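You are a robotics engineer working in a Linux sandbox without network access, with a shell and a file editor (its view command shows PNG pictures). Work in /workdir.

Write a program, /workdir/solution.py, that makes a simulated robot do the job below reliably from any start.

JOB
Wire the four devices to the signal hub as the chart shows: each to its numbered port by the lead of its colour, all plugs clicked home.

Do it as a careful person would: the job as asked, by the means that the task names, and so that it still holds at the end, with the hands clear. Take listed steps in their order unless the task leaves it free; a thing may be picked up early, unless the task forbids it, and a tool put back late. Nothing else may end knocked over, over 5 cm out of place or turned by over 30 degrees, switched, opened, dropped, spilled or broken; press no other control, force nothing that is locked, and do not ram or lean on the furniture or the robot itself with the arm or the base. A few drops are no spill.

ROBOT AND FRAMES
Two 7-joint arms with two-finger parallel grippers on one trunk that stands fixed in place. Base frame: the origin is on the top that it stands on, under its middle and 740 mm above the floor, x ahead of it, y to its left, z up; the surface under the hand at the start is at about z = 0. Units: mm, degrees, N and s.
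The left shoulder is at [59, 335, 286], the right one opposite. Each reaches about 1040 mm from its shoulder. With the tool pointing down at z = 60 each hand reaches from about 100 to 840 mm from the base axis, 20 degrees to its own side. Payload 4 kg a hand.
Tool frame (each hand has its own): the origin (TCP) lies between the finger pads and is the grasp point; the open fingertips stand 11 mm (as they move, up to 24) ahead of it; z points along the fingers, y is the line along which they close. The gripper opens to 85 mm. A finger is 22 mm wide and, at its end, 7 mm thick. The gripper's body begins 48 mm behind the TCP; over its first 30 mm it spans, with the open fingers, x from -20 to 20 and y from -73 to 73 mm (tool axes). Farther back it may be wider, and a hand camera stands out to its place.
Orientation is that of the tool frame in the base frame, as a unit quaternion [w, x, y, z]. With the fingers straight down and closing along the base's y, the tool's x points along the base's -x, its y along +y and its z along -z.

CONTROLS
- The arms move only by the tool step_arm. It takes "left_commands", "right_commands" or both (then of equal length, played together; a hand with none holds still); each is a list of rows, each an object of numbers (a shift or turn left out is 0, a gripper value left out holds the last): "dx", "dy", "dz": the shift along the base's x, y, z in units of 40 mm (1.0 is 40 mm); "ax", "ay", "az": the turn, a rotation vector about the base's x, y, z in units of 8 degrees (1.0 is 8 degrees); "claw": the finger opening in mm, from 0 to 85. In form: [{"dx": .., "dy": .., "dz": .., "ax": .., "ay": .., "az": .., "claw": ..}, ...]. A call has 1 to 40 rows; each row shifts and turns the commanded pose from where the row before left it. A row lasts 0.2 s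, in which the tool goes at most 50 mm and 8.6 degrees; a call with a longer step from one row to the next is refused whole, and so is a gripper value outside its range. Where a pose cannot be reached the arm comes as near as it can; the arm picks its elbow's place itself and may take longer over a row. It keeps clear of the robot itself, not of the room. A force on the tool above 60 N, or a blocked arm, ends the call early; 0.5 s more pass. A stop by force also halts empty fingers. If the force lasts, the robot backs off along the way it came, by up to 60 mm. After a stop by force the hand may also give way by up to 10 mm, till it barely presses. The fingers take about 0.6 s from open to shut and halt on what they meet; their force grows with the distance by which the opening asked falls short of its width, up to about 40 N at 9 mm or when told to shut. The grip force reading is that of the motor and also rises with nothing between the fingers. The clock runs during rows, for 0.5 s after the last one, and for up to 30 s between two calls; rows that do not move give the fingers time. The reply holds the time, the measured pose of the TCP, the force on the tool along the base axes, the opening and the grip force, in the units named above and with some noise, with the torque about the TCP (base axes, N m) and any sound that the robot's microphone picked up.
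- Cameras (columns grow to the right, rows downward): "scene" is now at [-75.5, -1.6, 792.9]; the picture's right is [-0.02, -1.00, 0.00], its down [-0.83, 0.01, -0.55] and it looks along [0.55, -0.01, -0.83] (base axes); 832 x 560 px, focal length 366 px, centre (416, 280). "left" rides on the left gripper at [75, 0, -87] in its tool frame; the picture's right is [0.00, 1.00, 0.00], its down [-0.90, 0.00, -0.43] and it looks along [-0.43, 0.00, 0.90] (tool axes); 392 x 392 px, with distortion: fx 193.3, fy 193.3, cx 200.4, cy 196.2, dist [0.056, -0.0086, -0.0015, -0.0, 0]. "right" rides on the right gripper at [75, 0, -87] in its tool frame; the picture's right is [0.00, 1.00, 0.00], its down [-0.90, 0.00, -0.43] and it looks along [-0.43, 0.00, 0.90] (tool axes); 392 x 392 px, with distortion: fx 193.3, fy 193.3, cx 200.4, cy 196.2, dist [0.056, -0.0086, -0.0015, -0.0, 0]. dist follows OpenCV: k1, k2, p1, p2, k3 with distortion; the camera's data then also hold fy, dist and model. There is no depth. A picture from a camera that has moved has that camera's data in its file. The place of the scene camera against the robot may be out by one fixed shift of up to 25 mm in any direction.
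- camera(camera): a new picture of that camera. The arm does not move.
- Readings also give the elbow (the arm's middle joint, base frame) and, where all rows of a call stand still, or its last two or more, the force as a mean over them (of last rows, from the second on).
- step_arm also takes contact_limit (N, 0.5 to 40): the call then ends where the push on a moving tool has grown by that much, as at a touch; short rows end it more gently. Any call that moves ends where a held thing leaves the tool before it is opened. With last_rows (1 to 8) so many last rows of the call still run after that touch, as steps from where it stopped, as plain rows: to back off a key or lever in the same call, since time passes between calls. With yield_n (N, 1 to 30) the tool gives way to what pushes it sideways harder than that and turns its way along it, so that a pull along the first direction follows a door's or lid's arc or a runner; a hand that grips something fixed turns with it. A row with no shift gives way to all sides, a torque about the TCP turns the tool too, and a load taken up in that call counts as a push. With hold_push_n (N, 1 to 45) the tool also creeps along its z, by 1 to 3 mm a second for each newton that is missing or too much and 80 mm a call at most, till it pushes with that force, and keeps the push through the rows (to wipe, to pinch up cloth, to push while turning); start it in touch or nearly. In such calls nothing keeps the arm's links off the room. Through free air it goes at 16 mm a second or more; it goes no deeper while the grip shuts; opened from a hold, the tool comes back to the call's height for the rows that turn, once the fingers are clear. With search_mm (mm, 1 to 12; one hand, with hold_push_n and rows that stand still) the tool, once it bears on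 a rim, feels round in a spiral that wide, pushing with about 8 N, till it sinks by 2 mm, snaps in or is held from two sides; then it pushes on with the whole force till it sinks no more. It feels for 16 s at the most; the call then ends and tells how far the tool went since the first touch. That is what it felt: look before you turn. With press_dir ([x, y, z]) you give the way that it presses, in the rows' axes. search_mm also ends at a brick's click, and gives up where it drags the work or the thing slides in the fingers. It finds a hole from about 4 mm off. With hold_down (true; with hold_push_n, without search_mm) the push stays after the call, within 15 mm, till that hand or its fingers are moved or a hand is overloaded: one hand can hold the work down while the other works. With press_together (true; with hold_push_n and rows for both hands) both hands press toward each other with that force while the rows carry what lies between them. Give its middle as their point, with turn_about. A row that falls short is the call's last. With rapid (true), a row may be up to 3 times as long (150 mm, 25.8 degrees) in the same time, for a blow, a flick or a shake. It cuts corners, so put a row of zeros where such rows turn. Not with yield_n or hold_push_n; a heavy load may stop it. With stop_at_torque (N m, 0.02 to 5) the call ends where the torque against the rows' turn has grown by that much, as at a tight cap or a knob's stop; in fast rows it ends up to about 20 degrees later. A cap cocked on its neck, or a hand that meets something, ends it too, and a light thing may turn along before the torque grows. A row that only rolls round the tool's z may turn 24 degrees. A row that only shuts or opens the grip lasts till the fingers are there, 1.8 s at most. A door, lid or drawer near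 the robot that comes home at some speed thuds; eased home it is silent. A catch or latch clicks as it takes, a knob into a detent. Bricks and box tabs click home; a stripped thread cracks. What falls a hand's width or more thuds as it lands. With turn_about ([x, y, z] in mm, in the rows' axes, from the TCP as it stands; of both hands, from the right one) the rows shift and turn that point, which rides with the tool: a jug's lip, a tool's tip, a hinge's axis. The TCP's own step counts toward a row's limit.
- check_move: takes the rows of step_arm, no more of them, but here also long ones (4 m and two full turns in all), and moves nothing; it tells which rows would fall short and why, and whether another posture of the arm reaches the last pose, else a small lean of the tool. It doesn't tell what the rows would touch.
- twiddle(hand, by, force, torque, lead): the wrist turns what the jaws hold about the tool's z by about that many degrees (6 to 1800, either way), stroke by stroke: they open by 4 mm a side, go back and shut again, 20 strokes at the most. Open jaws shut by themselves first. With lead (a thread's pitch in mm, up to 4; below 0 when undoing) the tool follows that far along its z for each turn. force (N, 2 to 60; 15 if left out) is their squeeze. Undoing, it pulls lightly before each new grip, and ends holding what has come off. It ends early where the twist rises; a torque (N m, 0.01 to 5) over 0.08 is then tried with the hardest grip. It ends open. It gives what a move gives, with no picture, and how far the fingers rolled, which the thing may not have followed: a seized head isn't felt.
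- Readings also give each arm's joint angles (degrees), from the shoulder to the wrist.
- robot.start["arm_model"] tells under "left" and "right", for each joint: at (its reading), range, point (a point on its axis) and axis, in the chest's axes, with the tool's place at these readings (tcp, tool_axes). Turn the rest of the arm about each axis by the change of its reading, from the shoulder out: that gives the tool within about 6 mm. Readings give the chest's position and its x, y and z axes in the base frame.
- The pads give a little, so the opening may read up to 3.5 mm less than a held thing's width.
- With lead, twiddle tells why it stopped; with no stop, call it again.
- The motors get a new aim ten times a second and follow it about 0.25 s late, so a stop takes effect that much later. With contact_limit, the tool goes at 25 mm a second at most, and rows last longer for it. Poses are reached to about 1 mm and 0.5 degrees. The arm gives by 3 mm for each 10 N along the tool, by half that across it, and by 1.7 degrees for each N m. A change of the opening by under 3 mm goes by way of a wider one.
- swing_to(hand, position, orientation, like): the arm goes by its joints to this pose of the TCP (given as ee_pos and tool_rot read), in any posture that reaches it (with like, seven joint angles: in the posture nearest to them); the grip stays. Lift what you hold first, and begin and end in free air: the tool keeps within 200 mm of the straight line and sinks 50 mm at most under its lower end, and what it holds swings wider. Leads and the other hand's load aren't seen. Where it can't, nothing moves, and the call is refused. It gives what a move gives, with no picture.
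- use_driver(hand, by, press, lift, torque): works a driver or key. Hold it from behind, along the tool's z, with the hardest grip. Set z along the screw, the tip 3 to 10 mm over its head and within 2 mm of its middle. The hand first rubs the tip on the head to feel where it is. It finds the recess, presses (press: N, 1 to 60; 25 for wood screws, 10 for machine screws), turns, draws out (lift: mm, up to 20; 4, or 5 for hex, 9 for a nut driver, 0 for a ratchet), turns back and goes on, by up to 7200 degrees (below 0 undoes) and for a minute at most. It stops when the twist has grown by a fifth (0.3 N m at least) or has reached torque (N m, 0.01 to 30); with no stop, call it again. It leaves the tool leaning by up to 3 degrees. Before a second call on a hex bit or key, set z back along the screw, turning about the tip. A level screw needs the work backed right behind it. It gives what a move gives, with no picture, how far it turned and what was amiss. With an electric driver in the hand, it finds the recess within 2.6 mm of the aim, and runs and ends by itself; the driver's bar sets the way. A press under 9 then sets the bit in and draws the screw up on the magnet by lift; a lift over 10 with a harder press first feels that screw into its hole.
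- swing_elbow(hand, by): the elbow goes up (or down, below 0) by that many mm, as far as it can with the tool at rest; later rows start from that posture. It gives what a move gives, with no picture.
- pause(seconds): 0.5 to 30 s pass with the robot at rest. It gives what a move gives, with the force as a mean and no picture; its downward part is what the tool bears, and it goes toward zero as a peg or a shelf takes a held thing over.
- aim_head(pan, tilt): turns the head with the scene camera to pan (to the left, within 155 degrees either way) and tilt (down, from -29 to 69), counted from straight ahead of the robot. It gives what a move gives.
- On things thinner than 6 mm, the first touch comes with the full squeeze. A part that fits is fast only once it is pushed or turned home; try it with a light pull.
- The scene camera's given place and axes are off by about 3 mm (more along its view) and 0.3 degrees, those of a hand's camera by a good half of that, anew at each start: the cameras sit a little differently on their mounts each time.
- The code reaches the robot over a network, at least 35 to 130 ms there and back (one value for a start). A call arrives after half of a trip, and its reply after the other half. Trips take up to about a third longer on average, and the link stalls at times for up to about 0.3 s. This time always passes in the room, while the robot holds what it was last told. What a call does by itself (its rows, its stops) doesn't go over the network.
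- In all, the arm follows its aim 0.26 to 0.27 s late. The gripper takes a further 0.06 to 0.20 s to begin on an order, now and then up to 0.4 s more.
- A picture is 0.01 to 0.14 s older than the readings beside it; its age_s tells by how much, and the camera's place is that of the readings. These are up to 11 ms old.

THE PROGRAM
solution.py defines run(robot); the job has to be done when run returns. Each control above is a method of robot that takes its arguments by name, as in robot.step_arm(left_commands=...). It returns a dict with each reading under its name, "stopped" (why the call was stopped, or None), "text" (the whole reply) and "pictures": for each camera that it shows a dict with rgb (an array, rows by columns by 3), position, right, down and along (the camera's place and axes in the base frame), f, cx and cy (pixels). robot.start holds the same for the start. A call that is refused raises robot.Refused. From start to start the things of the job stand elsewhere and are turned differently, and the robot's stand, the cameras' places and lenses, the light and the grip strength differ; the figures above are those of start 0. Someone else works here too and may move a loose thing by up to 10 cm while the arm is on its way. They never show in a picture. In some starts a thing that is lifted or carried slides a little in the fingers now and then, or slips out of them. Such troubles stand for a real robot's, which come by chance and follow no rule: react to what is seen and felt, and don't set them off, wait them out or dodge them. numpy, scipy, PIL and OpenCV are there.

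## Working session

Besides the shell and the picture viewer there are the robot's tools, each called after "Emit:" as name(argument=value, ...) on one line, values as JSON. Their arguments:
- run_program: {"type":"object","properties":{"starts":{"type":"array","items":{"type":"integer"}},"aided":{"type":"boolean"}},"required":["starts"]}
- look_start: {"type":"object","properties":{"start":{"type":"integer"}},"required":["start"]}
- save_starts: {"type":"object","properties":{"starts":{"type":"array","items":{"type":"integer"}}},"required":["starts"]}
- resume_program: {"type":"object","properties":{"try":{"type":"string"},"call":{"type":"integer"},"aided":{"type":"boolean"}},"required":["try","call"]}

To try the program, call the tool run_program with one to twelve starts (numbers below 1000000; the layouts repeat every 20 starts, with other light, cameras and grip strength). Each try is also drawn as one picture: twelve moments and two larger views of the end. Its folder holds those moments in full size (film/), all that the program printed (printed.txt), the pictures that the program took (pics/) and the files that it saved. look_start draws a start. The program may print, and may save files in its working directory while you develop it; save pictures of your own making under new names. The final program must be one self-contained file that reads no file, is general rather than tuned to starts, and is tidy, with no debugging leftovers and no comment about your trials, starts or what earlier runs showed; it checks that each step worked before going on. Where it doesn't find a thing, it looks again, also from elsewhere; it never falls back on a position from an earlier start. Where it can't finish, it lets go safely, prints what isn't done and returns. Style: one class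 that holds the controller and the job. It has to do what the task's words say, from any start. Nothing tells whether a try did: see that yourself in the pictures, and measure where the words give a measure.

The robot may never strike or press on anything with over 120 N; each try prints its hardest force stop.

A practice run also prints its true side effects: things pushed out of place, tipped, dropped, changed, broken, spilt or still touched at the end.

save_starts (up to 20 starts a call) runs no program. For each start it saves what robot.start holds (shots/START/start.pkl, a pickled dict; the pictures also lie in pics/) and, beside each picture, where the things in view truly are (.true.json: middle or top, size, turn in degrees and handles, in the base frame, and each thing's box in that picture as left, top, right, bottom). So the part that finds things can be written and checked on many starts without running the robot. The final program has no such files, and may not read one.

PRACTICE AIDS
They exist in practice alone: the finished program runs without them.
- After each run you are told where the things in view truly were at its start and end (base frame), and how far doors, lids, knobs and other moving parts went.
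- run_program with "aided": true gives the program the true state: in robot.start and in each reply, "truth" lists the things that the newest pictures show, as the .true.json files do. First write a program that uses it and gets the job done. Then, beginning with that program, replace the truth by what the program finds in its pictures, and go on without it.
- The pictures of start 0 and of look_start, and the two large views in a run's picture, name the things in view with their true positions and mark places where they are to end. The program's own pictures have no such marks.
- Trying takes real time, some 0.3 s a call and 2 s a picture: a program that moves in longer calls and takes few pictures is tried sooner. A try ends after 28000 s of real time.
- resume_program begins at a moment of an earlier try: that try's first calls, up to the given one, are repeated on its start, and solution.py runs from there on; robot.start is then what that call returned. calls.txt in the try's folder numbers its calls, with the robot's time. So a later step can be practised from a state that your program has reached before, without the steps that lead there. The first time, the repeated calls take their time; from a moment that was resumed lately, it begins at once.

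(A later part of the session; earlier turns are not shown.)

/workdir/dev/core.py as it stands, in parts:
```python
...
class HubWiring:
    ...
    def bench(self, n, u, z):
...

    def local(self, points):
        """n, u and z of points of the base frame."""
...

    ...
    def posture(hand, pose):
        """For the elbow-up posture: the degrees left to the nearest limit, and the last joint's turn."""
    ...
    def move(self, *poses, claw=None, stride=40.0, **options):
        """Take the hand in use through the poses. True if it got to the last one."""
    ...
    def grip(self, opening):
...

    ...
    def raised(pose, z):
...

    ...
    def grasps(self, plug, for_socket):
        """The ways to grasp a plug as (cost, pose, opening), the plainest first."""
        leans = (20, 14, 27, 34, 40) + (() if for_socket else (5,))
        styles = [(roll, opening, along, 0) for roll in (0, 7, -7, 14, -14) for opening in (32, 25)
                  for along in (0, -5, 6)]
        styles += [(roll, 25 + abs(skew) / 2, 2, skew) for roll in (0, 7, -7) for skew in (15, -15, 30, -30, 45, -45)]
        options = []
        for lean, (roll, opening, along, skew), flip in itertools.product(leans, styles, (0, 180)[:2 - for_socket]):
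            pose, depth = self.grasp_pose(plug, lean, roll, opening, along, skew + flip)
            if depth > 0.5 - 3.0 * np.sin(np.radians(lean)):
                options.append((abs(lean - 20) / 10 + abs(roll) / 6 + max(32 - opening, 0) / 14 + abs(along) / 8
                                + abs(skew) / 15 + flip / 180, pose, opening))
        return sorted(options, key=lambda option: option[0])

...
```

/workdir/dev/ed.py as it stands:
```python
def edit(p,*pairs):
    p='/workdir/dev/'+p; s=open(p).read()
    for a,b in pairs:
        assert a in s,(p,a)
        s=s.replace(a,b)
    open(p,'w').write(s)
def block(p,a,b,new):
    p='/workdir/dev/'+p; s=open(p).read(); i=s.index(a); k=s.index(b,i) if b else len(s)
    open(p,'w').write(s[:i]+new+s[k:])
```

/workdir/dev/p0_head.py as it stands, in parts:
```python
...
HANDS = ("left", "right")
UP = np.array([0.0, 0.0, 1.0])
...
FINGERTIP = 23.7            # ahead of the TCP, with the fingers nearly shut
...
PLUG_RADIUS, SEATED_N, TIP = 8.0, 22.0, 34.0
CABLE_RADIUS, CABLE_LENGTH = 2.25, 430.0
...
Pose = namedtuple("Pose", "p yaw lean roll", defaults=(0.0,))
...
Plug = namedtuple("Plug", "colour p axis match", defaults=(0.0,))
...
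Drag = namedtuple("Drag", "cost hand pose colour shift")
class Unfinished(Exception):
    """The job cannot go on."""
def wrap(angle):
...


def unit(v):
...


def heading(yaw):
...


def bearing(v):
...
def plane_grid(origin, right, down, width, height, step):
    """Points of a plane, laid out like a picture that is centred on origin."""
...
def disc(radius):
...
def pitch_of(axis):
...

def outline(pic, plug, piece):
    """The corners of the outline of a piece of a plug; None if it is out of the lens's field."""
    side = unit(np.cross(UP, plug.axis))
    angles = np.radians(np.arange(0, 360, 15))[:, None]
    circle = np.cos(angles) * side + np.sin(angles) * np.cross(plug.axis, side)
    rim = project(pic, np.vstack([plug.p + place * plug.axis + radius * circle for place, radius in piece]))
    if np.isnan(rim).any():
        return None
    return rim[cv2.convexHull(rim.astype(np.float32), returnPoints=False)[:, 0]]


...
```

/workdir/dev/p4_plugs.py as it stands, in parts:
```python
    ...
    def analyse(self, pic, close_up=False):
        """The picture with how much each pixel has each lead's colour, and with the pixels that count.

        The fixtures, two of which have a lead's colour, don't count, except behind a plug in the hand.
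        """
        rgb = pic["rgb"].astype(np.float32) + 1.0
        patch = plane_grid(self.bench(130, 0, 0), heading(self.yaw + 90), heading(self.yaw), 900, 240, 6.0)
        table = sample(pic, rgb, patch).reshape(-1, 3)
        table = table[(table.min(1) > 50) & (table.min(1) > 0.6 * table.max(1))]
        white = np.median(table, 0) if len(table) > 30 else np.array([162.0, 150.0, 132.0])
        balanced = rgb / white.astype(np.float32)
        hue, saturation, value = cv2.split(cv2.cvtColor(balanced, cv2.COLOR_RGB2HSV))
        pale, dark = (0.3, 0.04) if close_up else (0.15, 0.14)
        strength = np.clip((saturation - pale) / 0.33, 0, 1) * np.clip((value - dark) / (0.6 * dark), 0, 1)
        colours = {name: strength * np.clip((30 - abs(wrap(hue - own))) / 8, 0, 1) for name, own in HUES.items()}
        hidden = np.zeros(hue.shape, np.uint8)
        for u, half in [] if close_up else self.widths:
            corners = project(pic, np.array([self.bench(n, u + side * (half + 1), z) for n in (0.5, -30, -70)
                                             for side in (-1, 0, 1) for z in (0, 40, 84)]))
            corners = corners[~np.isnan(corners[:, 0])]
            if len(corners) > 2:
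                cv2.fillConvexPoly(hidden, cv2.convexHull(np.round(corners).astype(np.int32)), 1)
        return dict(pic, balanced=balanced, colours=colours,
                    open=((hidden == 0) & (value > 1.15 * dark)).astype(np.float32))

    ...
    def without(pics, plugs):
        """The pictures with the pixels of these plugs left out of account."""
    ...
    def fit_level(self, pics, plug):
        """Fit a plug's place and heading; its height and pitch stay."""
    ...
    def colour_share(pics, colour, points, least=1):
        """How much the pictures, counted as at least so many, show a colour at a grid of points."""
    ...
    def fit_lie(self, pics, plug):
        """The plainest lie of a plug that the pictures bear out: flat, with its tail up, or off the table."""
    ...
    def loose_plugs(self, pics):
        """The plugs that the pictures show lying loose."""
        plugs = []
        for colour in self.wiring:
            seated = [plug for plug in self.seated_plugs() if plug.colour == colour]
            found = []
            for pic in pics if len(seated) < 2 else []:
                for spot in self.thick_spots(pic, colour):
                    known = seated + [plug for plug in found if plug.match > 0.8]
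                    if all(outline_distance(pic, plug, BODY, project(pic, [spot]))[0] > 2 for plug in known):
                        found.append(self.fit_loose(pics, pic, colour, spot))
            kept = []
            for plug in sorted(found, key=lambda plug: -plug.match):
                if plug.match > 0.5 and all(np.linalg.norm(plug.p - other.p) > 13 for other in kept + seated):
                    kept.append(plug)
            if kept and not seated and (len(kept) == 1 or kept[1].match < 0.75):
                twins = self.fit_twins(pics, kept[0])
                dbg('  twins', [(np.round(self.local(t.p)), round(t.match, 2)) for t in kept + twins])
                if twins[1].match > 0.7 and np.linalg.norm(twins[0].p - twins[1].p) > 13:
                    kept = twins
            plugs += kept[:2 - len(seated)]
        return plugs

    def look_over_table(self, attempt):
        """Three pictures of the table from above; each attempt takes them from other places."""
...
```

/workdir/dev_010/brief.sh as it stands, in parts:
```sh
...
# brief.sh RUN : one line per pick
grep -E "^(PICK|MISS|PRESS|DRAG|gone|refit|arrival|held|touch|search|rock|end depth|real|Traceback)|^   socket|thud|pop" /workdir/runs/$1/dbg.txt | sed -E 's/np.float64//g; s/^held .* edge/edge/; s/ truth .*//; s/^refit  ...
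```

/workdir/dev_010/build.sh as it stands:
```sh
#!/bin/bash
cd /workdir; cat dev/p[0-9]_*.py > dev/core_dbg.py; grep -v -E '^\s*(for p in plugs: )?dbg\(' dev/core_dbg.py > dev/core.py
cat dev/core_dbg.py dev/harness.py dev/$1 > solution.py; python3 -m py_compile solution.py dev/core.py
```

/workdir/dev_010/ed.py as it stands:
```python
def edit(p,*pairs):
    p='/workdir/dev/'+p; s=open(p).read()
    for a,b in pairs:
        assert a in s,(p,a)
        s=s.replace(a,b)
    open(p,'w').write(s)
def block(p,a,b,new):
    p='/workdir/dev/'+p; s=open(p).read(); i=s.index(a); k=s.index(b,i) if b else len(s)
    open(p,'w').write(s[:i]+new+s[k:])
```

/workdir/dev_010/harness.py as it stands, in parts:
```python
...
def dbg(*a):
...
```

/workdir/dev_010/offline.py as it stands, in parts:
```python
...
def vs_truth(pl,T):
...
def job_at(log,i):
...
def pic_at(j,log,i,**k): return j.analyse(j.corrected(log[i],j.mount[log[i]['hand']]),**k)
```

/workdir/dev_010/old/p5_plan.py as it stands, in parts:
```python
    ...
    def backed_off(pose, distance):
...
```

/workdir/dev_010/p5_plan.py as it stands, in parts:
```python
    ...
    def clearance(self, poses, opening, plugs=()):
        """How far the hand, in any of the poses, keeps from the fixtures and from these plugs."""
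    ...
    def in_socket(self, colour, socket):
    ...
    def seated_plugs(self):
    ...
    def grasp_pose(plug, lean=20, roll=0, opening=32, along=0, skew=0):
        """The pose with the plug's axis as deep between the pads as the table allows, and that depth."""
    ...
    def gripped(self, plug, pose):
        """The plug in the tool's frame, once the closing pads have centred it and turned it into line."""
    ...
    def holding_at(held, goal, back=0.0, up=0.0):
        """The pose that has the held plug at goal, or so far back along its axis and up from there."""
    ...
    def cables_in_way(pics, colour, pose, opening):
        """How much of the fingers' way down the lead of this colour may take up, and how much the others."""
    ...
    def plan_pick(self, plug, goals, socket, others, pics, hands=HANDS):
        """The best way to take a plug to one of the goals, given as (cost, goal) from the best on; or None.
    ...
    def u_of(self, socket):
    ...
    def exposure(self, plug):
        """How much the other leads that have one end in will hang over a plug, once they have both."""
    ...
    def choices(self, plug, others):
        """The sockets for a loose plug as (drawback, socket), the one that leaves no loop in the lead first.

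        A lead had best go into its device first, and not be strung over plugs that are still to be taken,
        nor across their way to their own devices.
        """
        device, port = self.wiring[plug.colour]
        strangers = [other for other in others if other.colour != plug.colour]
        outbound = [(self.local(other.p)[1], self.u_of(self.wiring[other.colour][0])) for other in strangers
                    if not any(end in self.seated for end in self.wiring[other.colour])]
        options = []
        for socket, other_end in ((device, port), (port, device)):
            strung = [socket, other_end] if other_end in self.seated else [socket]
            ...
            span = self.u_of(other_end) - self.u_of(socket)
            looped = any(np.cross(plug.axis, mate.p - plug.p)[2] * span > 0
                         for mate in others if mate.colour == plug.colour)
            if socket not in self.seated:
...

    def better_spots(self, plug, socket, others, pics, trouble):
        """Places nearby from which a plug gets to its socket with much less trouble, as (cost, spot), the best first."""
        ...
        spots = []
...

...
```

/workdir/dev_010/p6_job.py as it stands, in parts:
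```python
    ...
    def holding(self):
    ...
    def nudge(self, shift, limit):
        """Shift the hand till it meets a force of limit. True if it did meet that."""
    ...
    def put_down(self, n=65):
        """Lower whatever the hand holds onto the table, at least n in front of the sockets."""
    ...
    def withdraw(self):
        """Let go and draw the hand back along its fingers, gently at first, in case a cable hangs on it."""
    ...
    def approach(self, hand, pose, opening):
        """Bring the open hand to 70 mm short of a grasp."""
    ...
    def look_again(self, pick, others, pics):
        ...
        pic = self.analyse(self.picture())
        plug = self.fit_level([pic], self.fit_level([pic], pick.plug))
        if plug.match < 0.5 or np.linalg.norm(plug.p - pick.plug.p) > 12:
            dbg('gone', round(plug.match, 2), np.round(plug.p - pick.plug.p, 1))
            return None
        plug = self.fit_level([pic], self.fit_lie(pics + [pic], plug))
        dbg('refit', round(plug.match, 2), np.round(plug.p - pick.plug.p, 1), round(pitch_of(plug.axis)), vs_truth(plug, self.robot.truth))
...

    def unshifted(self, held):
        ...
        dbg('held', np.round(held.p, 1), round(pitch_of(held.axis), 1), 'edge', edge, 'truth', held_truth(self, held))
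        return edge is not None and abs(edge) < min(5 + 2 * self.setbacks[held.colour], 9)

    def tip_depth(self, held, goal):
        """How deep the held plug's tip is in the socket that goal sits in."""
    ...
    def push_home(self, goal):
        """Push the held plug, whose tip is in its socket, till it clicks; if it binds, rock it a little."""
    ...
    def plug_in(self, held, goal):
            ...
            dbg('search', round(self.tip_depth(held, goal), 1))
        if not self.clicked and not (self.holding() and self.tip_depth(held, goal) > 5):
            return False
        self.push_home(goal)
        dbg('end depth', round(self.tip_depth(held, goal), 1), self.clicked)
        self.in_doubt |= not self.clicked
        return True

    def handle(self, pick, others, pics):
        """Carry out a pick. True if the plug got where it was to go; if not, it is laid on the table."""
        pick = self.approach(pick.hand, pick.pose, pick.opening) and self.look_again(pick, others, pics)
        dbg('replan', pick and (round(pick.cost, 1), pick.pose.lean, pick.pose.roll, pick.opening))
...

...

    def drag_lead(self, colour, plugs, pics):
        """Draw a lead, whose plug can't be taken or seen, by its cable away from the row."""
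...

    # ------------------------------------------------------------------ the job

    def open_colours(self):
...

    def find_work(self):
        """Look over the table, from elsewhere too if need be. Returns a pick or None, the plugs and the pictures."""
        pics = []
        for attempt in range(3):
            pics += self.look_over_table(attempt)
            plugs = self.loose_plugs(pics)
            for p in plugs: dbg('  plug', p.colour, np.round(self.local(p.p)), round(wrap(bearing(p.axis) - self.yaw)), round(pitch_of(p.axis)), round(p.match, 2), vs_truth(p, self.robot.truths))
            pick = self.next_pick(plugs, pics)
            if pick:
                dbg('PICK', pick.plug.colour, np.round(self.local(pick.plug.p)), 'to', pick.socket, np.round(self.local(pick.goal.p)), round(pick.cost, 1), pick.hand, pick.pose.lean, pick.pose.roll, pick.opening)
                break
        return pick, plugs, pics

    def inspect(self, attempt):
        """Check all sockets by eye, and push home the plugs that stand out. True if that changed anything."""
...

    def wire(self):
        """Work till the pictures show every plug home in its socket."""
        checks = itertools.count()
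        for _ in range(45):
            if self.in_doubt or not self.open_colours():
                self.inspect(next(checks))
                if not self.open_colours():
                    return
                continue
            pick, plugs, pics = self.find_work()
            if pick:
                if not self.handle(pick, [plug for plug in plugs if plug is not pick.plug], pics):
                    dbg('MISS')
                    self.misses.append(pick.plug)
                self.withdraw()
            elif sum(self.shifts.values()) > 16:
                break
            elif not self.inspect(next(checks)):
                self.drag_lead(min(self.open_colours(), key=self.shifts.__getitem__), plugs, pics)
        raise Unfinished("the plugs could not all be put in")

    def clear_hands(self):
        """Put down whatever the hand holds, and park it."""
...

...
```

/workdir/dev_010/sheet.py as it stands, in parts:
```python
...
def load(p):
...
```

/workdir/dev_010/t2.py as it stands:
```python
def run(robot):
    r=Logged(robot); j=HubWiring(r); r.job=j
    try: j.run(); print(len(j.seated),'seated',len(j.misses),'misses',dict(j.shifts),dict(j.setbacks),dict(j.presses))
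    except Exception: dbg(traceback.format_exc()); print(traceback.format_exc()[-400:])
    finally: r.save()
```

```bash
cd /workdir/dev && python3 - <<'EOF'
from ed import *
edit('p4_plugs.py',('twins[1].match > 0.7 and np.linalg.norm(twins[0].p - twins[1].p) > 13','twins[1].match > 0.6 and np.linalg.norm(twins[0].p - twins[1].p) > 13'))
block('p5_plan.py','''    def better_spots(''',None,'''    def better_spots(self, plug, others, pics, trouble):
        """Places nearby from which a plug gets to its socket with much less trouble, as (cost, spot), the best first.

        The lead's other plug may be drawn along its own axis on the way, and is to stay on its side.
        """
        goal = self.in_socket(plug.colour, self.choices(plug, others)[0][1])
        anchors = [self.sockets[end] for end in self.wiring[plug.colour] if end in self.seated]
        mates = [other for other in others if other.colour == plug.colour]
        spots = []
        for distance, way, turn in itertools.product((35, 60, 95), range(0, 360, 45), (0, 35, -35, 70, -70)):
            spot = Plug(plug.colour, np.append((plug.p + distance * heading(self.yaw + way))[:2], PLUG_RADIUS),
                        heading(bearing(plug.axis) + turn))
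            n, u, _ = self.local(spot.p)
            if not (75 < n < 230 and abs(u) < 330) or any(np.linalg.norm(spot.p - end) > 320 for end in anchors):
                continue
            pose, _ = self.grasp_pose(spot)
            home = self.holding_at(self.gripped(spot, pose), goal)
            room = max(min(self.posture(hand, step)[0] for step in (self.raised(pose, 120), home)) for hand in HANDS)
            drawn = [mate._replace(p=mate.p + share * (spot.p - plug.p) @ mate.axis * mate.axis)
                     for mate in mates for share in (0.5, 1.0)]
            gap = self.clearance([pose], 40, others + drawn + self.seated_plugs())
            crossed = any(side_of(mate, plug) != side_of(mate, spot) for mate in mates[:1])
            cost = max(10 - room, 0) / 2 + max(12 - gap, 0) / 2 + 8 * self.exposure(spot) + 8 * crossed
            if gap > 0 and cost < trouble - 3:
                cost += 60 * self.cables_in_way(pics, plug.colour, pose, 44)[1]
                effort = distance / 60 + abs(turn) / 100 + abs(wrap(pose.yaw - self.yaw)) / 120
                spots += [((cost + effort) / 2, spot)] * (cost < trouble - 3)
        return sorted(spots, key=lambda option: option[0])[:20]

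    def plan_drag(self, colour, near, shift, plugs, pics):
        """The best way to take a lead by cable that lies on the table near a point; or None."""
        grid = plane_grid(self.bench(145, 0, CABLE_RADIUS), heading(self.yaw + 90), heading(self.yaw), 840, 250, 1.0)
        ridge = cv2.GaussianBlur(self.colour_share(pics, colour, grid, 2), (0, 0), 1.5)
        plugs = plugs + self.seated_plugs()
        yaws = np.arange(0, 180, 6)
        rays = np.array([np.outer(np.arange(-14, 15, 2), heading(yaw)) for yaw in yaws])
        options = []
        for point in grid[(ridge == cv2.dilate(ridge, disc(4))) & (ridge > 0.4)]:
            support = self.colour_share(pics, colour, point + rays, 2).mean(1)
            if support.max() < 0.5 or any(np.linalg.norm(point - plug.p) < 38 for plug in plugs):
                continue
            for flip, lean in itertools.product((0, 180), (0, 10)):
                pose = Pose(point, yaws[support.argmax()] + flip, lean)
                pose = self.backed_off(pose, FINGERTIP - CABLE_RADIUS + 11 * np.sin(np.radians(lean)))
                gap = self.clearance([pose, self.backed_off(pose, 40)], 24, plugs)
                cost = (np.linalg.norm(point - near) / 15 + lean / 10 + 3 * (1 - support.max())
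                        + 25 * sum(self.cables_in_way(pics, colour, pose, 24)))
                options += [Drag(cost + 0.7 * (hand != self.hand), hand, pose, colour, shift) for hand in HANDS
                            if gap > 3 and self.room(hand, [self.raised(pose, 170), pose]) > 8]
        return min(options, key=lambda option: option.cost, default=None)

    def misses_of(self, plug):
        return sum(miss.colour == plug.colour and np.linalg.norm(miss.p - plug.p) < 20 for miss in self.misses)

    def remedies(self, plug, others, pics, trouble, doubt):
        """Ways to make a plug easier to take, as (drawback, way or None).

        It may be laid elsewhere or drawn there by its cable, or the lead's other plug may make room for that.
        """
        mates = [other for other in others if other.colour == plug.colour]
        strangers = [other for other in others if other.colour != plug.colour]
        spots = self.better_spots(plug, others, pics, trouble)
        if spots:
            aside = self.plan_pick(plug, spots, None, others, pics)
            if aside and aside.cost + doubt < 6:
                return [(3 + doubt, aside)]
            shift = (spots[0][1].p - plug.p) * [1, 1, 0]
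            drag = self.plan_drag(plug.colour, plug.p - 45 * plug.axis, shift + 20 * unit(shift), others + [plug], pics)
            return [(3 + doubt, aside), (7 + spots[0][0], drag)]
        wanted = mates and [spot for _, spot in self.better_spots(plug, strangers, pics, trouble)[:1]]
        spots = wanted and self.better_spots(mates[0], strangers + [plug] + wanted, pics, 8)
        if not spots or self.misses_of(mates[0]):
            return []
        return [(4, self.plan_pick(mates[0], spots, None, strangers + [plug], pics))]

    def next_step(self, plugs, pics):
        """The best thing to do next: a plug into a socket, or a lead to a better place on the table; or None."""
        options = []
        for plug in plugs:
            others = [other for other in plugs if other is not plug]
            doubt = 10 * max(0.8 - plug.match, 0) + 4 * self.misses_of(plug) ** 2
            direct = [(drawback + doubt,
                       self.plan_pick(plug, [(0, self.in_socket(plug.colour, socket))], socket, others, pics))
                      for drawback, socket in self.choices(plug, others)]
            trouble = (direct[0][1].cost if direct[0][1] else 20) + 8 * self.exposure(plug) + 7 * self.misses_of(plug)
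            remedies = self.remedies(plug, others, pics, trouble, doubt) if trouble > 6 else []
            dbg('   option', plug.colour, np.round(self.local(plug.p)), [(p and p.socket, round(float(d), 1), p and round(float(p.cost), 1)) for d, p in direct], 'trouble', round(trouble, 1), [(round(float(d), 1), p and (type(p).__name__, round(float(p.cost), 1))) for d, p in remedies])
            options += direct + [(drawback + 3 * self.shifts[plug.colour], way) for drawback, way in remedies]
        ways = [way._replace(cost=way.cost + drawback) for drawback, way in options if way]
        return min((way for way in ways if way.cost < 50), key=lambda way: way.cost, default=None)

    def blind_drag(self, plugs, pics):
        """A way to draw a lead out from the row, where a plug that can't be seen or taken most likely is; or None."""
        for colour in sorted(self.open_colours(), key=self.shifts.__getitem__):
            places = [plug.p for plug in plugs if plug.colour == colour]
            near = places[0] if places else self.bench(0, self.u_of(self.wiring[colour][self.shifts[colour] % 2]), 0)
            drag = self.plan_drag(colour, near, None, plugs, pics)
            if drag:
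                n, u, _ = self.local(drag.pose.p)
                aside = 40 * (-1) ** self.shifts[colour] * -np.sign(u)
                return drag._replace(shift=self.bench(np.clip(210 - n, -40, 80), aside, 0) - self.origin)
        return None
''')
edit('p5_plan.py',('''looped = any(np.cross(plug.axis, mate.p - plug.p)[2] * span > 0
                         for mate in others if mate.colour == plug.colour)''','''looped = any(side_of(plug, mate) * span > 0 for mate in others if mate.colour == plug.colour)'''))
edit('p0_head.py',('''def outline(pic''','''def side_of(plug, other):
    """1 if the other plug lies to the left of a plug's axis, -1 if to its right."""
    return np.sign(np.cross(plug.axis, other.p - plug.p)[2])


def outline(pic'''))
block('p6_job.py','''    def drag_lead(''','''    # ------------------------------------------------------------------ the job''','''    def drag_lead(self, drag):
        """Take a lead by its cable, draw it along the table and lay it down."""
        dbg('DRAG', drag.colour, drag.hand, np.round(self.local(drag.pose.p)), drag.pose[1:], np.round(self.local(self.origin + drag.shift)), round(drag.cost, 1))
        self.shifts[drag.colour] += 1
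        if not self.approach(drag.hand, drag.pose, 24):
            return
        self.move(self.backed_off(drag.pose, 25), claw=24)
        self.move(self.backed_off(drag.pose, -1), stride=4, contact_limit=3)
        self.grip(0)
        dbg('cable gap', self.gap())
        if 0.8 < self.gap() < 6:
            if not self.nudge(25 * UP, 5):
                self.nudge(drag.shift, 5)
            self.put_down()

''')
block('p6_job.py','''    def find_work(''','''    def inspect(''','''    def find_work(self):
        """Look over the table, from elsewhere too if need be. Returns a step or None, the plugs and the pictures."""
        pics = []
        for attempt in range(3):
            pics += self.look_over_table(attempt)
            plugs = self.loose_plugs(pics)
            for p in plugs: dbg('  plug', p.colour, np.round(self.local(p.p)), round(wrap(bearing(p.axis) - self.yaw)), round(pitch_of(p.axis)), round(p.match, 2), vs_truth(p, self.robot.truths))
            step = self.next_step(plugs, pics)
            if step:
                break
        return step, plugs, pics

''')
block('p6_job.py','''    def wire(''','''    def clear_hands(''','''    def wire(self):
        """Work till the pictures show every plug home in its socket."""
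        checks = itertools.count()
        for _ in range(45):
            if self.in_doubt or not self.open_colours():
                self.inspect(next(checks))
                if not self.open_colours():
                    return
                continue
            step, plugs, pics = self.find_work()
            if step is None and not self.inspect(next(checks)):
                step = self.blind_drag(plugs, pics)
            if isinstance(step, Drag):
                self.drag_lead(step)
            elif step and not self.handle(step, [plug for plug in plugs if plug is not step.plug], pics):
                dbg('MISS')
                self.misses.append(step.plug)
            self.withdraw()
        raise Unfinished("the plugs could not all be put in")

''')
edit('p6_job.py',('''        pick = self.approach(pick.hand, pick.pose, pick.opening) and''','''        dbg('PICK', pick.plug.colour, np.round(self.local(pick.plug.p)), 'to', pick.socket, np.round(self.local(pick.goal.p)), round(pick.cost, 1), pick.hand, pick.pose.lean, pick.pose.roll, pick.opening)
        pick = self.approach(pick.hand, pick.pose, pick.opening) and'''),
('''        plug = self.fit_level([pic], self.fit_level([pic], pick.plug))
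''','''        *wide, close = self.without(pics + [pic], others)
        plug = self.fit_level([close], self.fit_level([close], pick.plug))
'''),
('self.fit_level([pic], self.fit_lie(pics + [pic], plug))','self.fit_level([close], self.fit_lie(wide + [close], plug))'),
('min(5 + 2 * self.setbacks[held.colour], 9)','min(6 + 2 * self.setbacks[held.colour], 9)'),
('''        if not self.clicked and not (self.holding() and self.tip_depth(held, goal) > 5):
            return False
        self.push_home(goal)
        dbg('end depth', round(self.tip_depth(held, goal), 1), self.clicked)
        self.in_doubt |= not self.clicked
        return True
''','''        entered = self.clicked or (self.holding() and self.tip_depth(held, goal) > 5)
        if entered:
            self.push_home(goal)
        dbg('end depth', round(self.tip_depth(held, goal), 1), self.clicked)
        self.in_doubt |= not self.clicked
        return entered
'''))
EOF
./build.sh t2.py; cat > /tmp/e8.py <<'EOF'
import sys,re; sys.path.insert(0,'/workdir/dev')
from offline import *
def show(run,idx,misses=0):
    log=load(run); j=job_at(log,idx[-1]); j.hand=log[idx[-1]]['hand']; j.shifts=Counter()
    t=time.time(); pics=[pic_at(j,log,i) for i in idx]; pl=j.loose_plugs(pics); t1=time.time(); j.misses=pl*misses; pk=j.next_step(pl,pics)
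    if isinstance(pk,Drag): print(run,idx,'DRAG',pk.colour,np.round(j.local(pk.pose.p)),np.round(j.local(j.origin+pk.shift)),round(pk.cost,1),'t',round(time.time()-t1,1)); return
    print(run,idx,'PICK',pk and (pk.plug.colour,np.round(j.local(pk.plug.p)),round(wrap(bearing(pk.plug.axis)-j.yaw)),'to',pk.socket,np.round(j.local(pk.goal.p)),round(wrap(bearing(pk.goal.axis)-j.yaw)),round(pk.cost,1),pk.hand,round(wrap(pk.pose.yaw-j.yaw)),pk.pose[2:],pk.opening),'t',round(t1-t,1),round(time.time()-t1,1))
if __name__=='__main__':
  for run,i,m in (('010_start18',31,0),('010_start18',35,0),('010_start18',57,1),('010_start16',26,0),('010_start16',35,0),('010_start16',39,0),('010_start16',43,1),('010_start16',84,1),('010_start16',84,2)): show(run,[i,i+1,i+2],m)
EOF
python3 /tmp/e8.py 2>&1 | sed 's/np.float64//g; s/np.float32//g; s/array//g'
```

```text
   option red [ 74. 197.   8.] [(3, 18.0, 2.4), (4, 15.3, 2.4)] trouble 2.4 []
Traceback (most recent call last):
  File "/tmp/e8.py", line 9, in <module>
    for run,i,m in (('010_start18',31,0),('010_start18',35,0),('010_start18',57,1),('010_start16',26,0),('010_start16',35,0),('010_start16',39,0),('010_start16',43,1),('010_start16',84,1),('010_start16',84,2)): show(run,[i,i+1,i+2],m)
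                                                                                                                                                                                                                   ~~~~^^^^^^^^^^^^^^^^^^^
  File "/tmp/e8.py", line 5, in show
    t=time.time(); pics=[pic_at(j,log,i) for i in idx]; pl=j.loose_plugs(pics); t1=time.time(); j.misses=pl*misses; pk=j.next_step(pl,pics)
                                                                                                                       ~~~~~~~~~~~^^^^^^^^^
  File "/workdir/dev/core_dbg.py", line 1112, in next_step
    remedies = self.remedies(plug, others, pics, trouble, doubt) if trouble > 6 else []
               ~~~~~~~~~~~~~^^^^^^^^^^^^^^^^^^^^^^^^^^^^^^^^^^^^
  File "/workdir/dev/core_dbg.py", line 1088, in remedies
    spots = self.better_spots(plug, others, pics, trouble)
  File "/workdir/dev/core_dbg.py", line 1053, in better_spots
    spots += [((cost + effort) / 2, spot)] * (cost < trouble - 3)
             ~~~~~~~~~~~~~~~~~~~~~~~~~~~~~~^~~~~~~~~~~~~~~~~~~~~~
TypeError: can't multiply sequence by non-int of type 'numpy.bool'
```

```bash
cd /workdir/dev && python3 - <<'EOF'
from ed import *
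edit('p5_plan.py',('''                cost += 60 * self.cables_in_way(pics, plug.colour, pose, 44)[1]
                effort = distance / 60 + abs(turn) / 100 + abs(wrap(pose.yaw - self.yaw)) / 120
                spots += [((cost + effort) / 2, spot)] * (cost < trouble - 3)
''','''                cost += 60 * self.cables_in_way(pics, plug.colour, pose, 44)[1]
            if gap > 0 and cost < trouble - 3:
                effort = distance / 60 + abs(turn) / 100 + abs(wrap(pose.yaw - self.yaw)) / 120
                spots.append(((cost + effort) / 2, spot))
'''))
EOF
./build.sh t2.py; python3 /tmp/e8.py 2>&1 | sed 's/np.float64//g; s/np.float32//g; s/array//g'
```

```text
   option red [ 74. 197.   8.] [(3, 18.0, 2.4), (4, 15.3, 2.4)] trouble 2.4 []
   option red [ 38. 176.   8.] [(None, 1.1, None), (None, 32.2, None)] trouble 20 [(3.0, ('Pick', 7.2)), (12.3, ('Drag', 3.4))]
   option blue [201.  87.   8.] [(1, 10.0, 1.4), (5, 32.6, 1.4)] trouble 1.4 []
   option blue [161. 100.   8.] [(5, 19.9, 0.4), (1, 22.7, 0.4)] trouble 0.4 []
010_start18 [31, 32, 33] PICK ('red', ([ 38., 176.,   8.]), -60, 'to', None, ([106., 243.,   8.]), -95, (10.2), 'right', -60, (27, 0), 32) t 0.8 1.3
  twins [(([ 92., 156.,  13.]), (0.62)), (([ 81., 144.,   8.]), (0.87)), (([ 95., 159.,   8.]), (0.84))]
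   option red [ 81. 144.   8.] [(None, 1.1, None), (None, 32.2, None)] trouble 20 [(3.0, None), (9.9, ('Drag', 4.3))]
   option red [ 95. 159.   8.] [(3, 18.0, 8.4), (4, 15.3, 8.4)] trouble 8.4 [(3.0, ('Pick', 9.1)), (7.7, ('Drag', 3.2))]
   option blue [201.  87.   8.] [(1, 10.0, 1.5), (5, 29.7, 1.5)] trouble 1.5 []
   option blue [161. 100.   8.] [(5, 17.0, 0.5), (1, 22.7, 0.5)] trouble 0.5 []
010_start18 [35, 36, 37] DRAG red [ 89. 205.  24.] [55.  0.  0.] 10.9 t 3.5
  twins [(([ 81., 145.,   8.]), (0.7)), (([ 81., 144.,   8.]), (0.79)), (([ 93., 163.,   8.]), (0.4))]
   option red [ 81. 145.   8.] [(4, 6.1, 2.8), (3, 13.1, 2.8)] trouble 9.8 [(8.0, ('Pick', 2.2)), (7.7, ('Drag', 4.4))]
010_start18 [57, 58, 59] PICK ('red', ([ 81., 145.,   8.]), -82, 'to', 4, ([ 23., 295.,  45.]), -180, (8.9), 'right', 98, (14, 0), 32) t 1.7 1.6
   option yellow [100. -25.   8.] [(6, 21.3, 0.7), (0, 17.1, 0.6)] trouble 7.4 [(3.0, ('Pick', 1.6))]
   option yellow [138.  -7.   8.] [(0, 10.1, 4.2), (6, 28.4, 4.3)] trouble 9.5 [(3.0, ('Pick', 4.9))]
   option green [  43. -156.    8.] [(None, 1.0, None), (None, 42.0, None)] trouble 20.0 [(3.0, ('Pick', 6.3)), (10.8, ('Drag', 5.8))]
   option green [  78. -179.    8.] [(2, 21.8, 3.1), (7, 21.2, 3.1)] trouble 3.1 []
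   option blue [177.  16.   8.] [(1, 14.5, 0.0)] trouble 0.0 []
010_start16 [26, 27, 28] PICK ('yellow', ([100., -25.,   8.]), 116, 'to', None, ([100., -85.,   8.]), 116, (4.6), 'right', -64, (20, 0), 32) t 1.7 2.5
   option yellow [152. -30.   8.] [(0, 10.0, 9.3), (6, 28.4, 9.3)] trouble 9.3 [(3.0, ('Pick', 8.5)), (7.5, ('Drag', 0.5))]
   option yellow [142. -66.   8.] [(6, 21.4, 2.7), (0, 17.1, 2.7)] trouble 2.7 []
   option green [  78. -179.    8.] [(2, 9.2, 3.1), (7, 21.2, 3.1)] trouble 3.1 []
   option green [  42. -156.    8.] [(None, 1.0, None), (None, 29.4, None)] trouble 20 [(3.0, ('Pick', 6.4)), (10.9, None)]
010_start16 [35, 36, 37] DRAG yellow [183. -69.  24.] [55.  0.  0.] 8.0 t 3.2
  twins [(([  84., -119.,    8.]), (0.83)), (([  98., -142.,    8.]), (0.68)), (([  84., -119.,    8.]), (0.88)), (([  98., -142.,    8.]), (0.88))]
   option yellow [152. -30.   8.] [(0, 11.4, 9.3), (6, 18.6, 9.3)] trouble 9.3 [(3.0, ('Pick', 8.6)), (7.5, ('Drag', 0.4))]
   option yellow [142. -66.   8.] [(6, 11.6, 2.7), (0, 18.5, 2.7)] trouble 2.7 []
   option green [  84. -119.    8.] [(7, 1.0, 8.2), (2, 29.3, 8.2)] trouble 8.2 [(3.0, ('Pick', 9.9)), (8.7, ('Drag', 5.4))]
   option green [  98. -142.    8.] [(2, 9.2, 6.0), (7, 21.2, 6.0)] trouble 6.0 [(3.0, ('Pick', 6.7)), (7.7, ('Drag', 4.6))]
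010_start16 [39, 40, 41] DRAG yellow [182. -68.  24.] [55.  0.  0.] 7.9 t 5.3
  twins [(([  84., -116.,    8.]), (0.77)), (([  94., -150.,    8.]), (0.66)), (([  84., -116.,    8.]), (0.74)), (([  94., -149.,    8.]), (0.55))]
   option yellow [153. -31.   8.] [(0, 15.7, 8.6), (6, 23.8, 8.6)] trouble 15.6 [(7.0, ('Pick', 9.1)), (7.5, ('Drag', 0.7))]
   option yellow [143. -66.   8.] [(6, 16.7, 2.0), (0, 22.7, 2.0)] trouble 9.0 [(7.0, ('Pick', 2.6)), (7.6, ('Drag', 0.5))]
   option green [  84. -116.    8.] [(7, 5.3, 0.0), (2, 33.6, 0.0)] trouble 7.0 [(7.3, ('Pick', 0.7))]
   option green [  94. -150.    8.] [(2, 14.6, 1.1), (7, 26.6, 1.1)] trouble 8.1 [(8.4, ('Pick', 1.9)), (7.8, ('Drag', 8.9))]
010_start16 [43, 44, 45] PICK ('green', ([  84., -116.,    8.]), 89, 'to', 7, ([  22., -300.,   45.]), -180, (5.3), 'right', -91, (20, 0), 32) t 4.0 3.9
   option green [  40. -282.    8.] [(2, 4.2, 0.7)] trouble 7.7 [(7.2, ('Pick', 1.2))]
010_start16 [84, 85, 86] PICK ('green', ([  40., -282.,    8.]), -149, 'to', 2, ([22., 22., 45.]), -180, (4.9), 'right', 31, (20, 0), 32) t 0.8 0.3
   option green [  40. -282.    8.] [(2, 16.2, 0.7)] trouble 14.7 [(19.2, ('Pick', 1.2)), (7.4, ('Drag', 2.6))]
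010_start16 [84, 85, 86] DRAG green [  73. -238.   24.] [55.  0.  0.] 10.1 t 0.3
```

```bash
cd /workdir/dev && python3 - <<'EOF'
from ed import *
edit('p5_plan.py',('''            n, u, _ = self.local(spot.p)
            if not (75 < n < 230 and abs(u) < 330) or any(np.linalg.norm(spot.p - end) > 320 for end in anchors):
                continue
''','''            n, u, _ = self.local(spot.p)
            if (not (75 < n < 230 and abs(u) < 330) or any(np.linalg.norm(spot.p - end) > 320 for end in anchors)
                    or any(side_of(mate, plug) != side_of(mate, spot) for mate in mates[:1])):
                continue
'''),
('''            crossed = any(side_of(mate, plug) != side_of(mate, spot) for mate in mates[:1])
''',''),(' + 8 * self.exposure(spot) + 8 * crossed',' + 8 * self.exposure(spot)'))
block('p5_plan.py','''    def remedies(''','''    def blind_drag(''','''    def doubt(self, plug):
        """The drawback of going for a plug that is poorly seen, or that was missed where it lies."""
        return 10 * max(0.8 - plug.match, 0) + 4 * self.misses_of(plug) ** 2

    def ways_aside(self, plug, spots, others, pics):
        """Ways to get a plug to one of the spots, by itself or by its cable, as (drawback, way or None)."""
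        if not spots:
            return []
        again = 3 * self.shifts[plug.colour]
        pick = self.plan_pick(plug, spots, None, others, pics)
        ways = [(3 + again + self.doubt(plug), pick)]
        if not pick or pick.cost + self.doubt(plug) > 4:
            shift = (spots[0][1].p - plug.p) * [1, 1, 0]
            ways.append((7 + again + spots[0][0], self.plan_drag(plug.colour, plug.p - 45 * plug.axis,
                                                                 shift + 20 * unit(shift), others + [plug], pics)))
        return ways

    def remedies(self, plug, others, pics, trouble):
        """Ways to make a plug easier to take: it goes to a better spot, or the lead's other plug makes room for it."""
        ways = self.ways_aside(plug, self.better_spots(plug, others, pics, trouble), others, pics)
        strangers = [other for other in others if other.colour != plug.colour]
        for mate in (other for other in others if other.colour == plug.colour):
            if not any(way and way.cost < 4 for _, way in ways):
                wanted = [spot for _, spot in self.better_spots(plug, strangers, pics, trouble)[:1]]
                spots = wanted and self.better_spots(mate, strangers + [plug] + wanted, pics, 8)
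                ways += [(drawback + 1, way) for drawback, way in self.ways_aside(mate, spots, strangers + [plug], pics)]
        return ways

    def next_step(self, plugs, pics):
        """The best thing to do next: a plug into a socket, or a lead to a better place on the table; or None."""
        options = []
        for plug in plugs:
            others = [other for other in plugs if other is not plug]
            choices = self.choices(plug, others)
            picks = [self.plan_pick(plug, [(0, self.in_socket(plug.colour, socket))], socket, others, pics)
                     for _, socket in choices]
            options += [(drawback + self.doubt(plug), pick) for (drawback, _), pick in zip(choices, picks)]
            trouble = 8 * self.exposure(plug) + 7 * self.misses_of(plug)
            mate_first = choices[0][1] < 4 and any(other.colour == plug.colour for other in others)
            if not mate_first:
                trouble += picks[0].cost if picks[0] else 20
            remedies = self.remedies(plug, others, pics, trouble) if trouble > 6 else []
            dbg('   option', plug.colour, np.round(self.local(plug.p)), [(s, round(float(d), 1), p and round(float(p.cost), 1)) for (d, s), p in zip(choices, picks)], 'trouble', round(trouble, 1), [(round(float(d), 1), p and (type(p).__name__, round(float(p.cost), 1))) for d, p in remedies])
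            options += remedies
        ways = [way._replace(cost=way.cost + drawback) for drawback, way in options if way]
        return min((way for way in ways if way.cost < 50), key=lambda way: way.cost, default=None)

''')
EOF
./build.sh t2.py; python3 /tmp/e8.py 2>&1 | sed 's/np.float64//g; s/np.float32//g; s/array//g' | grep -v twins
```

```text
   option red [ 74. 197.   8.] [(3, 18.0, 2.4), (4, 15.3, 2.4)] trouble 0 []
   option red [ 38. 176.   8.] [(4, 1.1, None), (3, 32.2, None)] trouble 20 [(4.0, ('Pick', 2.0))]
   option blue [201.  87.   8.] [(1, 10.0, 1.4), (5, 32.6, 1.4)] trouble 0 []
   option blue [161. 100.   8.] [(5, 19.9, 0.4), (1, 22.7, 0.4)] trouble 0.4 []
010_start18 [31, 32, 33] PICK ('red', ([ 74., 197.,   8.]), -59, 'to', None, ([134., 197.,   8.]), -59, (6.0), 'right', -59, (20, 0), 32) t 0.8 1.2
   option red [ 81. 144.   8.] [(4, 1.1, None), (3, 32.2, None)] trouble 20 [(3.0, None), (9.9, ('Drag', 4.3)), (4.0, ('Pick', 9.7)), (9.2, ('Drag', 3.2))]
   option red [ 95. 159.   8.] [(3, 18.0, 8.4), (4, 15.3, 8.4)] trouble 0 []
   option blue [201.  87.   8.] [(1, 10.0, 1.5), (5, 29.7, 1.5)] trouble 0 []
   option blue [161. 100.   8.] [(5, 17.0, 0.5), (1, 22.7, 0.5)] trouble 0.5 []
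010_start18 [35, 36, 37] PICK ('blue', ([201.,  87.,   8.]), -108, 'to', 1, ([ 22., -23.,  44.]), -180, (11.5), 'left', 72, (14, 0), 32) t 2.3 3.4
   option red [ 81. 145.   8.] [(4, 1.1, 2.8), (3, 8.1, 2.8)] trouble 9.8 [(8.0, ('Pick', 2.2)), (7.7, ('Drag', 4.4))]
010_start18 [57, 58, 59] PICK ('red', ([ 81., 145.,   8.]), -82, 'to', 4, ([ 23., 295.,  45.]), -180, (8.9), 'right', 98, (14, 0), 32) t 1.8 1.6
   option yellow [100. -25.   8.] [(6, 21.3, 0.7), (0, 17.1, 0.6)] trouble 7.4 [(3.0, ('Pick', 1.6))]
   option yellow [138.  -7.   8.] [(0, 10.1, 4.2), (6, 28.4, 4.3)] trouble 5.3 []
   option green [  43. -156.    8.] [(7, 1.0, None), (2, 42.0, None)] trouble 20.0 [(3.0, ('Pick', 6.3)), (10.8, ('Drag', 5.8)), (4.0, ('Pick', 2.1))]
   option green [  78. -179.    8.] [(2, 21.8, 3.1), (7, 21.2, 3.1)] trouble 0.0 []
   option blue [177.  16.   8.] [(1, 14.5, 0.0)] trouble 0.0 []
010_start16 [26, 27, 28] PICK ('yellow', ([100., -25.,   8.]), 116, 'to', None, ([100., -85.,   8.]), 116, (4.6), 'right', -64, (20, 0), 32) t 1.8 2.0
   option yellow [152. -30.   8.] [(0, 10.0, 9.3), (6, 28.4, 9.3)] trouble 0 []
   option yellow [142. -66.   8.] [(6, 21.4, 2.7), (0, 17.1, 2.7)] trouble 2.7 []
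   option green [  78. -179.    8.] [(2, 9.2, 3.1), (7, 21.2, 3.1)] trouble 0 []
   option green [  42. -156.    8.] [(7, 1.0, None), (2, 29.4, None)] trouble 20 [(3.0, ('Pick', 6.4)), (10.9, None), (4.0, ('Pick', 2.1))]
010_start16 [35, 36, 37] PICK ('green', ([  78., -179.,    8.]), 57, 'to', None, ([ 120., -137.,    8.]), 57, (6.1), 'left', 57, (20, 0), 32) t 1.8 1.9
   option yellow [152. -30.   8.] [(0, 11.4, 9.3), (6, 18.6, 9.3)] trouble 0 []
   option yellow [142. -66.   8.] [(6, 11.6, 2.7), (0, 18.5, 2.7)] trouble 2.7 []
   option green [  84. -119.    8.] [(7, 1.0, 8.2), (2, 29.3, 8.2)] trouble 8.2 [(3.0, ('Pick', 9.9)), (8.7, ('Drag', 5.4)), (4.0, ('Pick', 6.9)), (8.9, ('Drag', 4.6))]
   option green [  98. -142.    8.] [(2, 9.2, 6.0), (7, 21.2, 6.0)] trouble 0 []
010_start16 [39, 40, 41] PICK ('green', ([  84., -119.,    8.]), 77, 'to', 7, ([  22., -300.,   45.]), -180, (9.2), 'right', -58, (20, 0), 47.5) t 3.1 3.7
   option yellow [153. -31.   8.] [(0, 11.7, 8.6), (6, 19.8, 8.6)] trouble 7 [(7.0, ('Pick', 9.1)), (7.5, ('Drag', 0.7))]
   option yellow [143. -66.   8.] [(6, 12.7, 2.0), (0, 18.7, 2.0)] trouble 9.0 [(7.0, ('Pick', 2.6)), (7.6, ('Drag', 0.5))]
   option green [  84. -116.    8.] [(7, 1.0, 0.0), (2, 29.3, 0.0)] trouble 7.0 [(7.3, ('Pick', 0.7)), (7.7, ('Drag', 5.5))]
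   option green [  94. -150.    8.] [(2, 9.1, 1.1), (7, 21.2, 1.1)] trouble 7 [(8.4, ('Pick', 1.9)), (7.8, ('Drag', 8.9))]
010_start16 [43, 44, 45] PICK ('green', ([  84., -116.,    8.]), 89, 'to', 7, ([  22., -300.,   45.]), -180, (5.3), 'right', -91, (20, 0), 32) t 4.0 4.0
   option green [  40. -282.    8.] [(2, 0.0, 0.7)] trouble 7.7 [(7.2, ('Pick', 1.2)), (7.4, ('Drag', 2.6))]
010_start16 [84, 85, 86] PICK ('green', ([  40., -282.,    8.]), -149, 'to', 2, ([22., 22., 45.]), -180, (4.9), 'right', 31, (20, 0), 32) t 0.8 0.4
   option green [  40. -282.    8.] [(2, 0.0, 0.7)] trouble 14.7 [(19.2, ('Pick', 1.2)), (7.4, ('Drag', 2.6))]
010_start16 [84, 85, 86] DRAG green [  73. -238.   24.] [55.  0.  0.] 10.1 t 0.4
```

```bash
cd /workdir/dev && python3 - <<'EOF'
from ed import *
edit('p5_plan.py',('+ abs(skew) / 15 + flip','+ abs(skew) / (8 if for_socket else 15) + flip'))
EOF
./build.sh t2.py; python3 -m pyflakes core.py 2>&1 | head
```

```text
python3.13: No module named pyflakes
```

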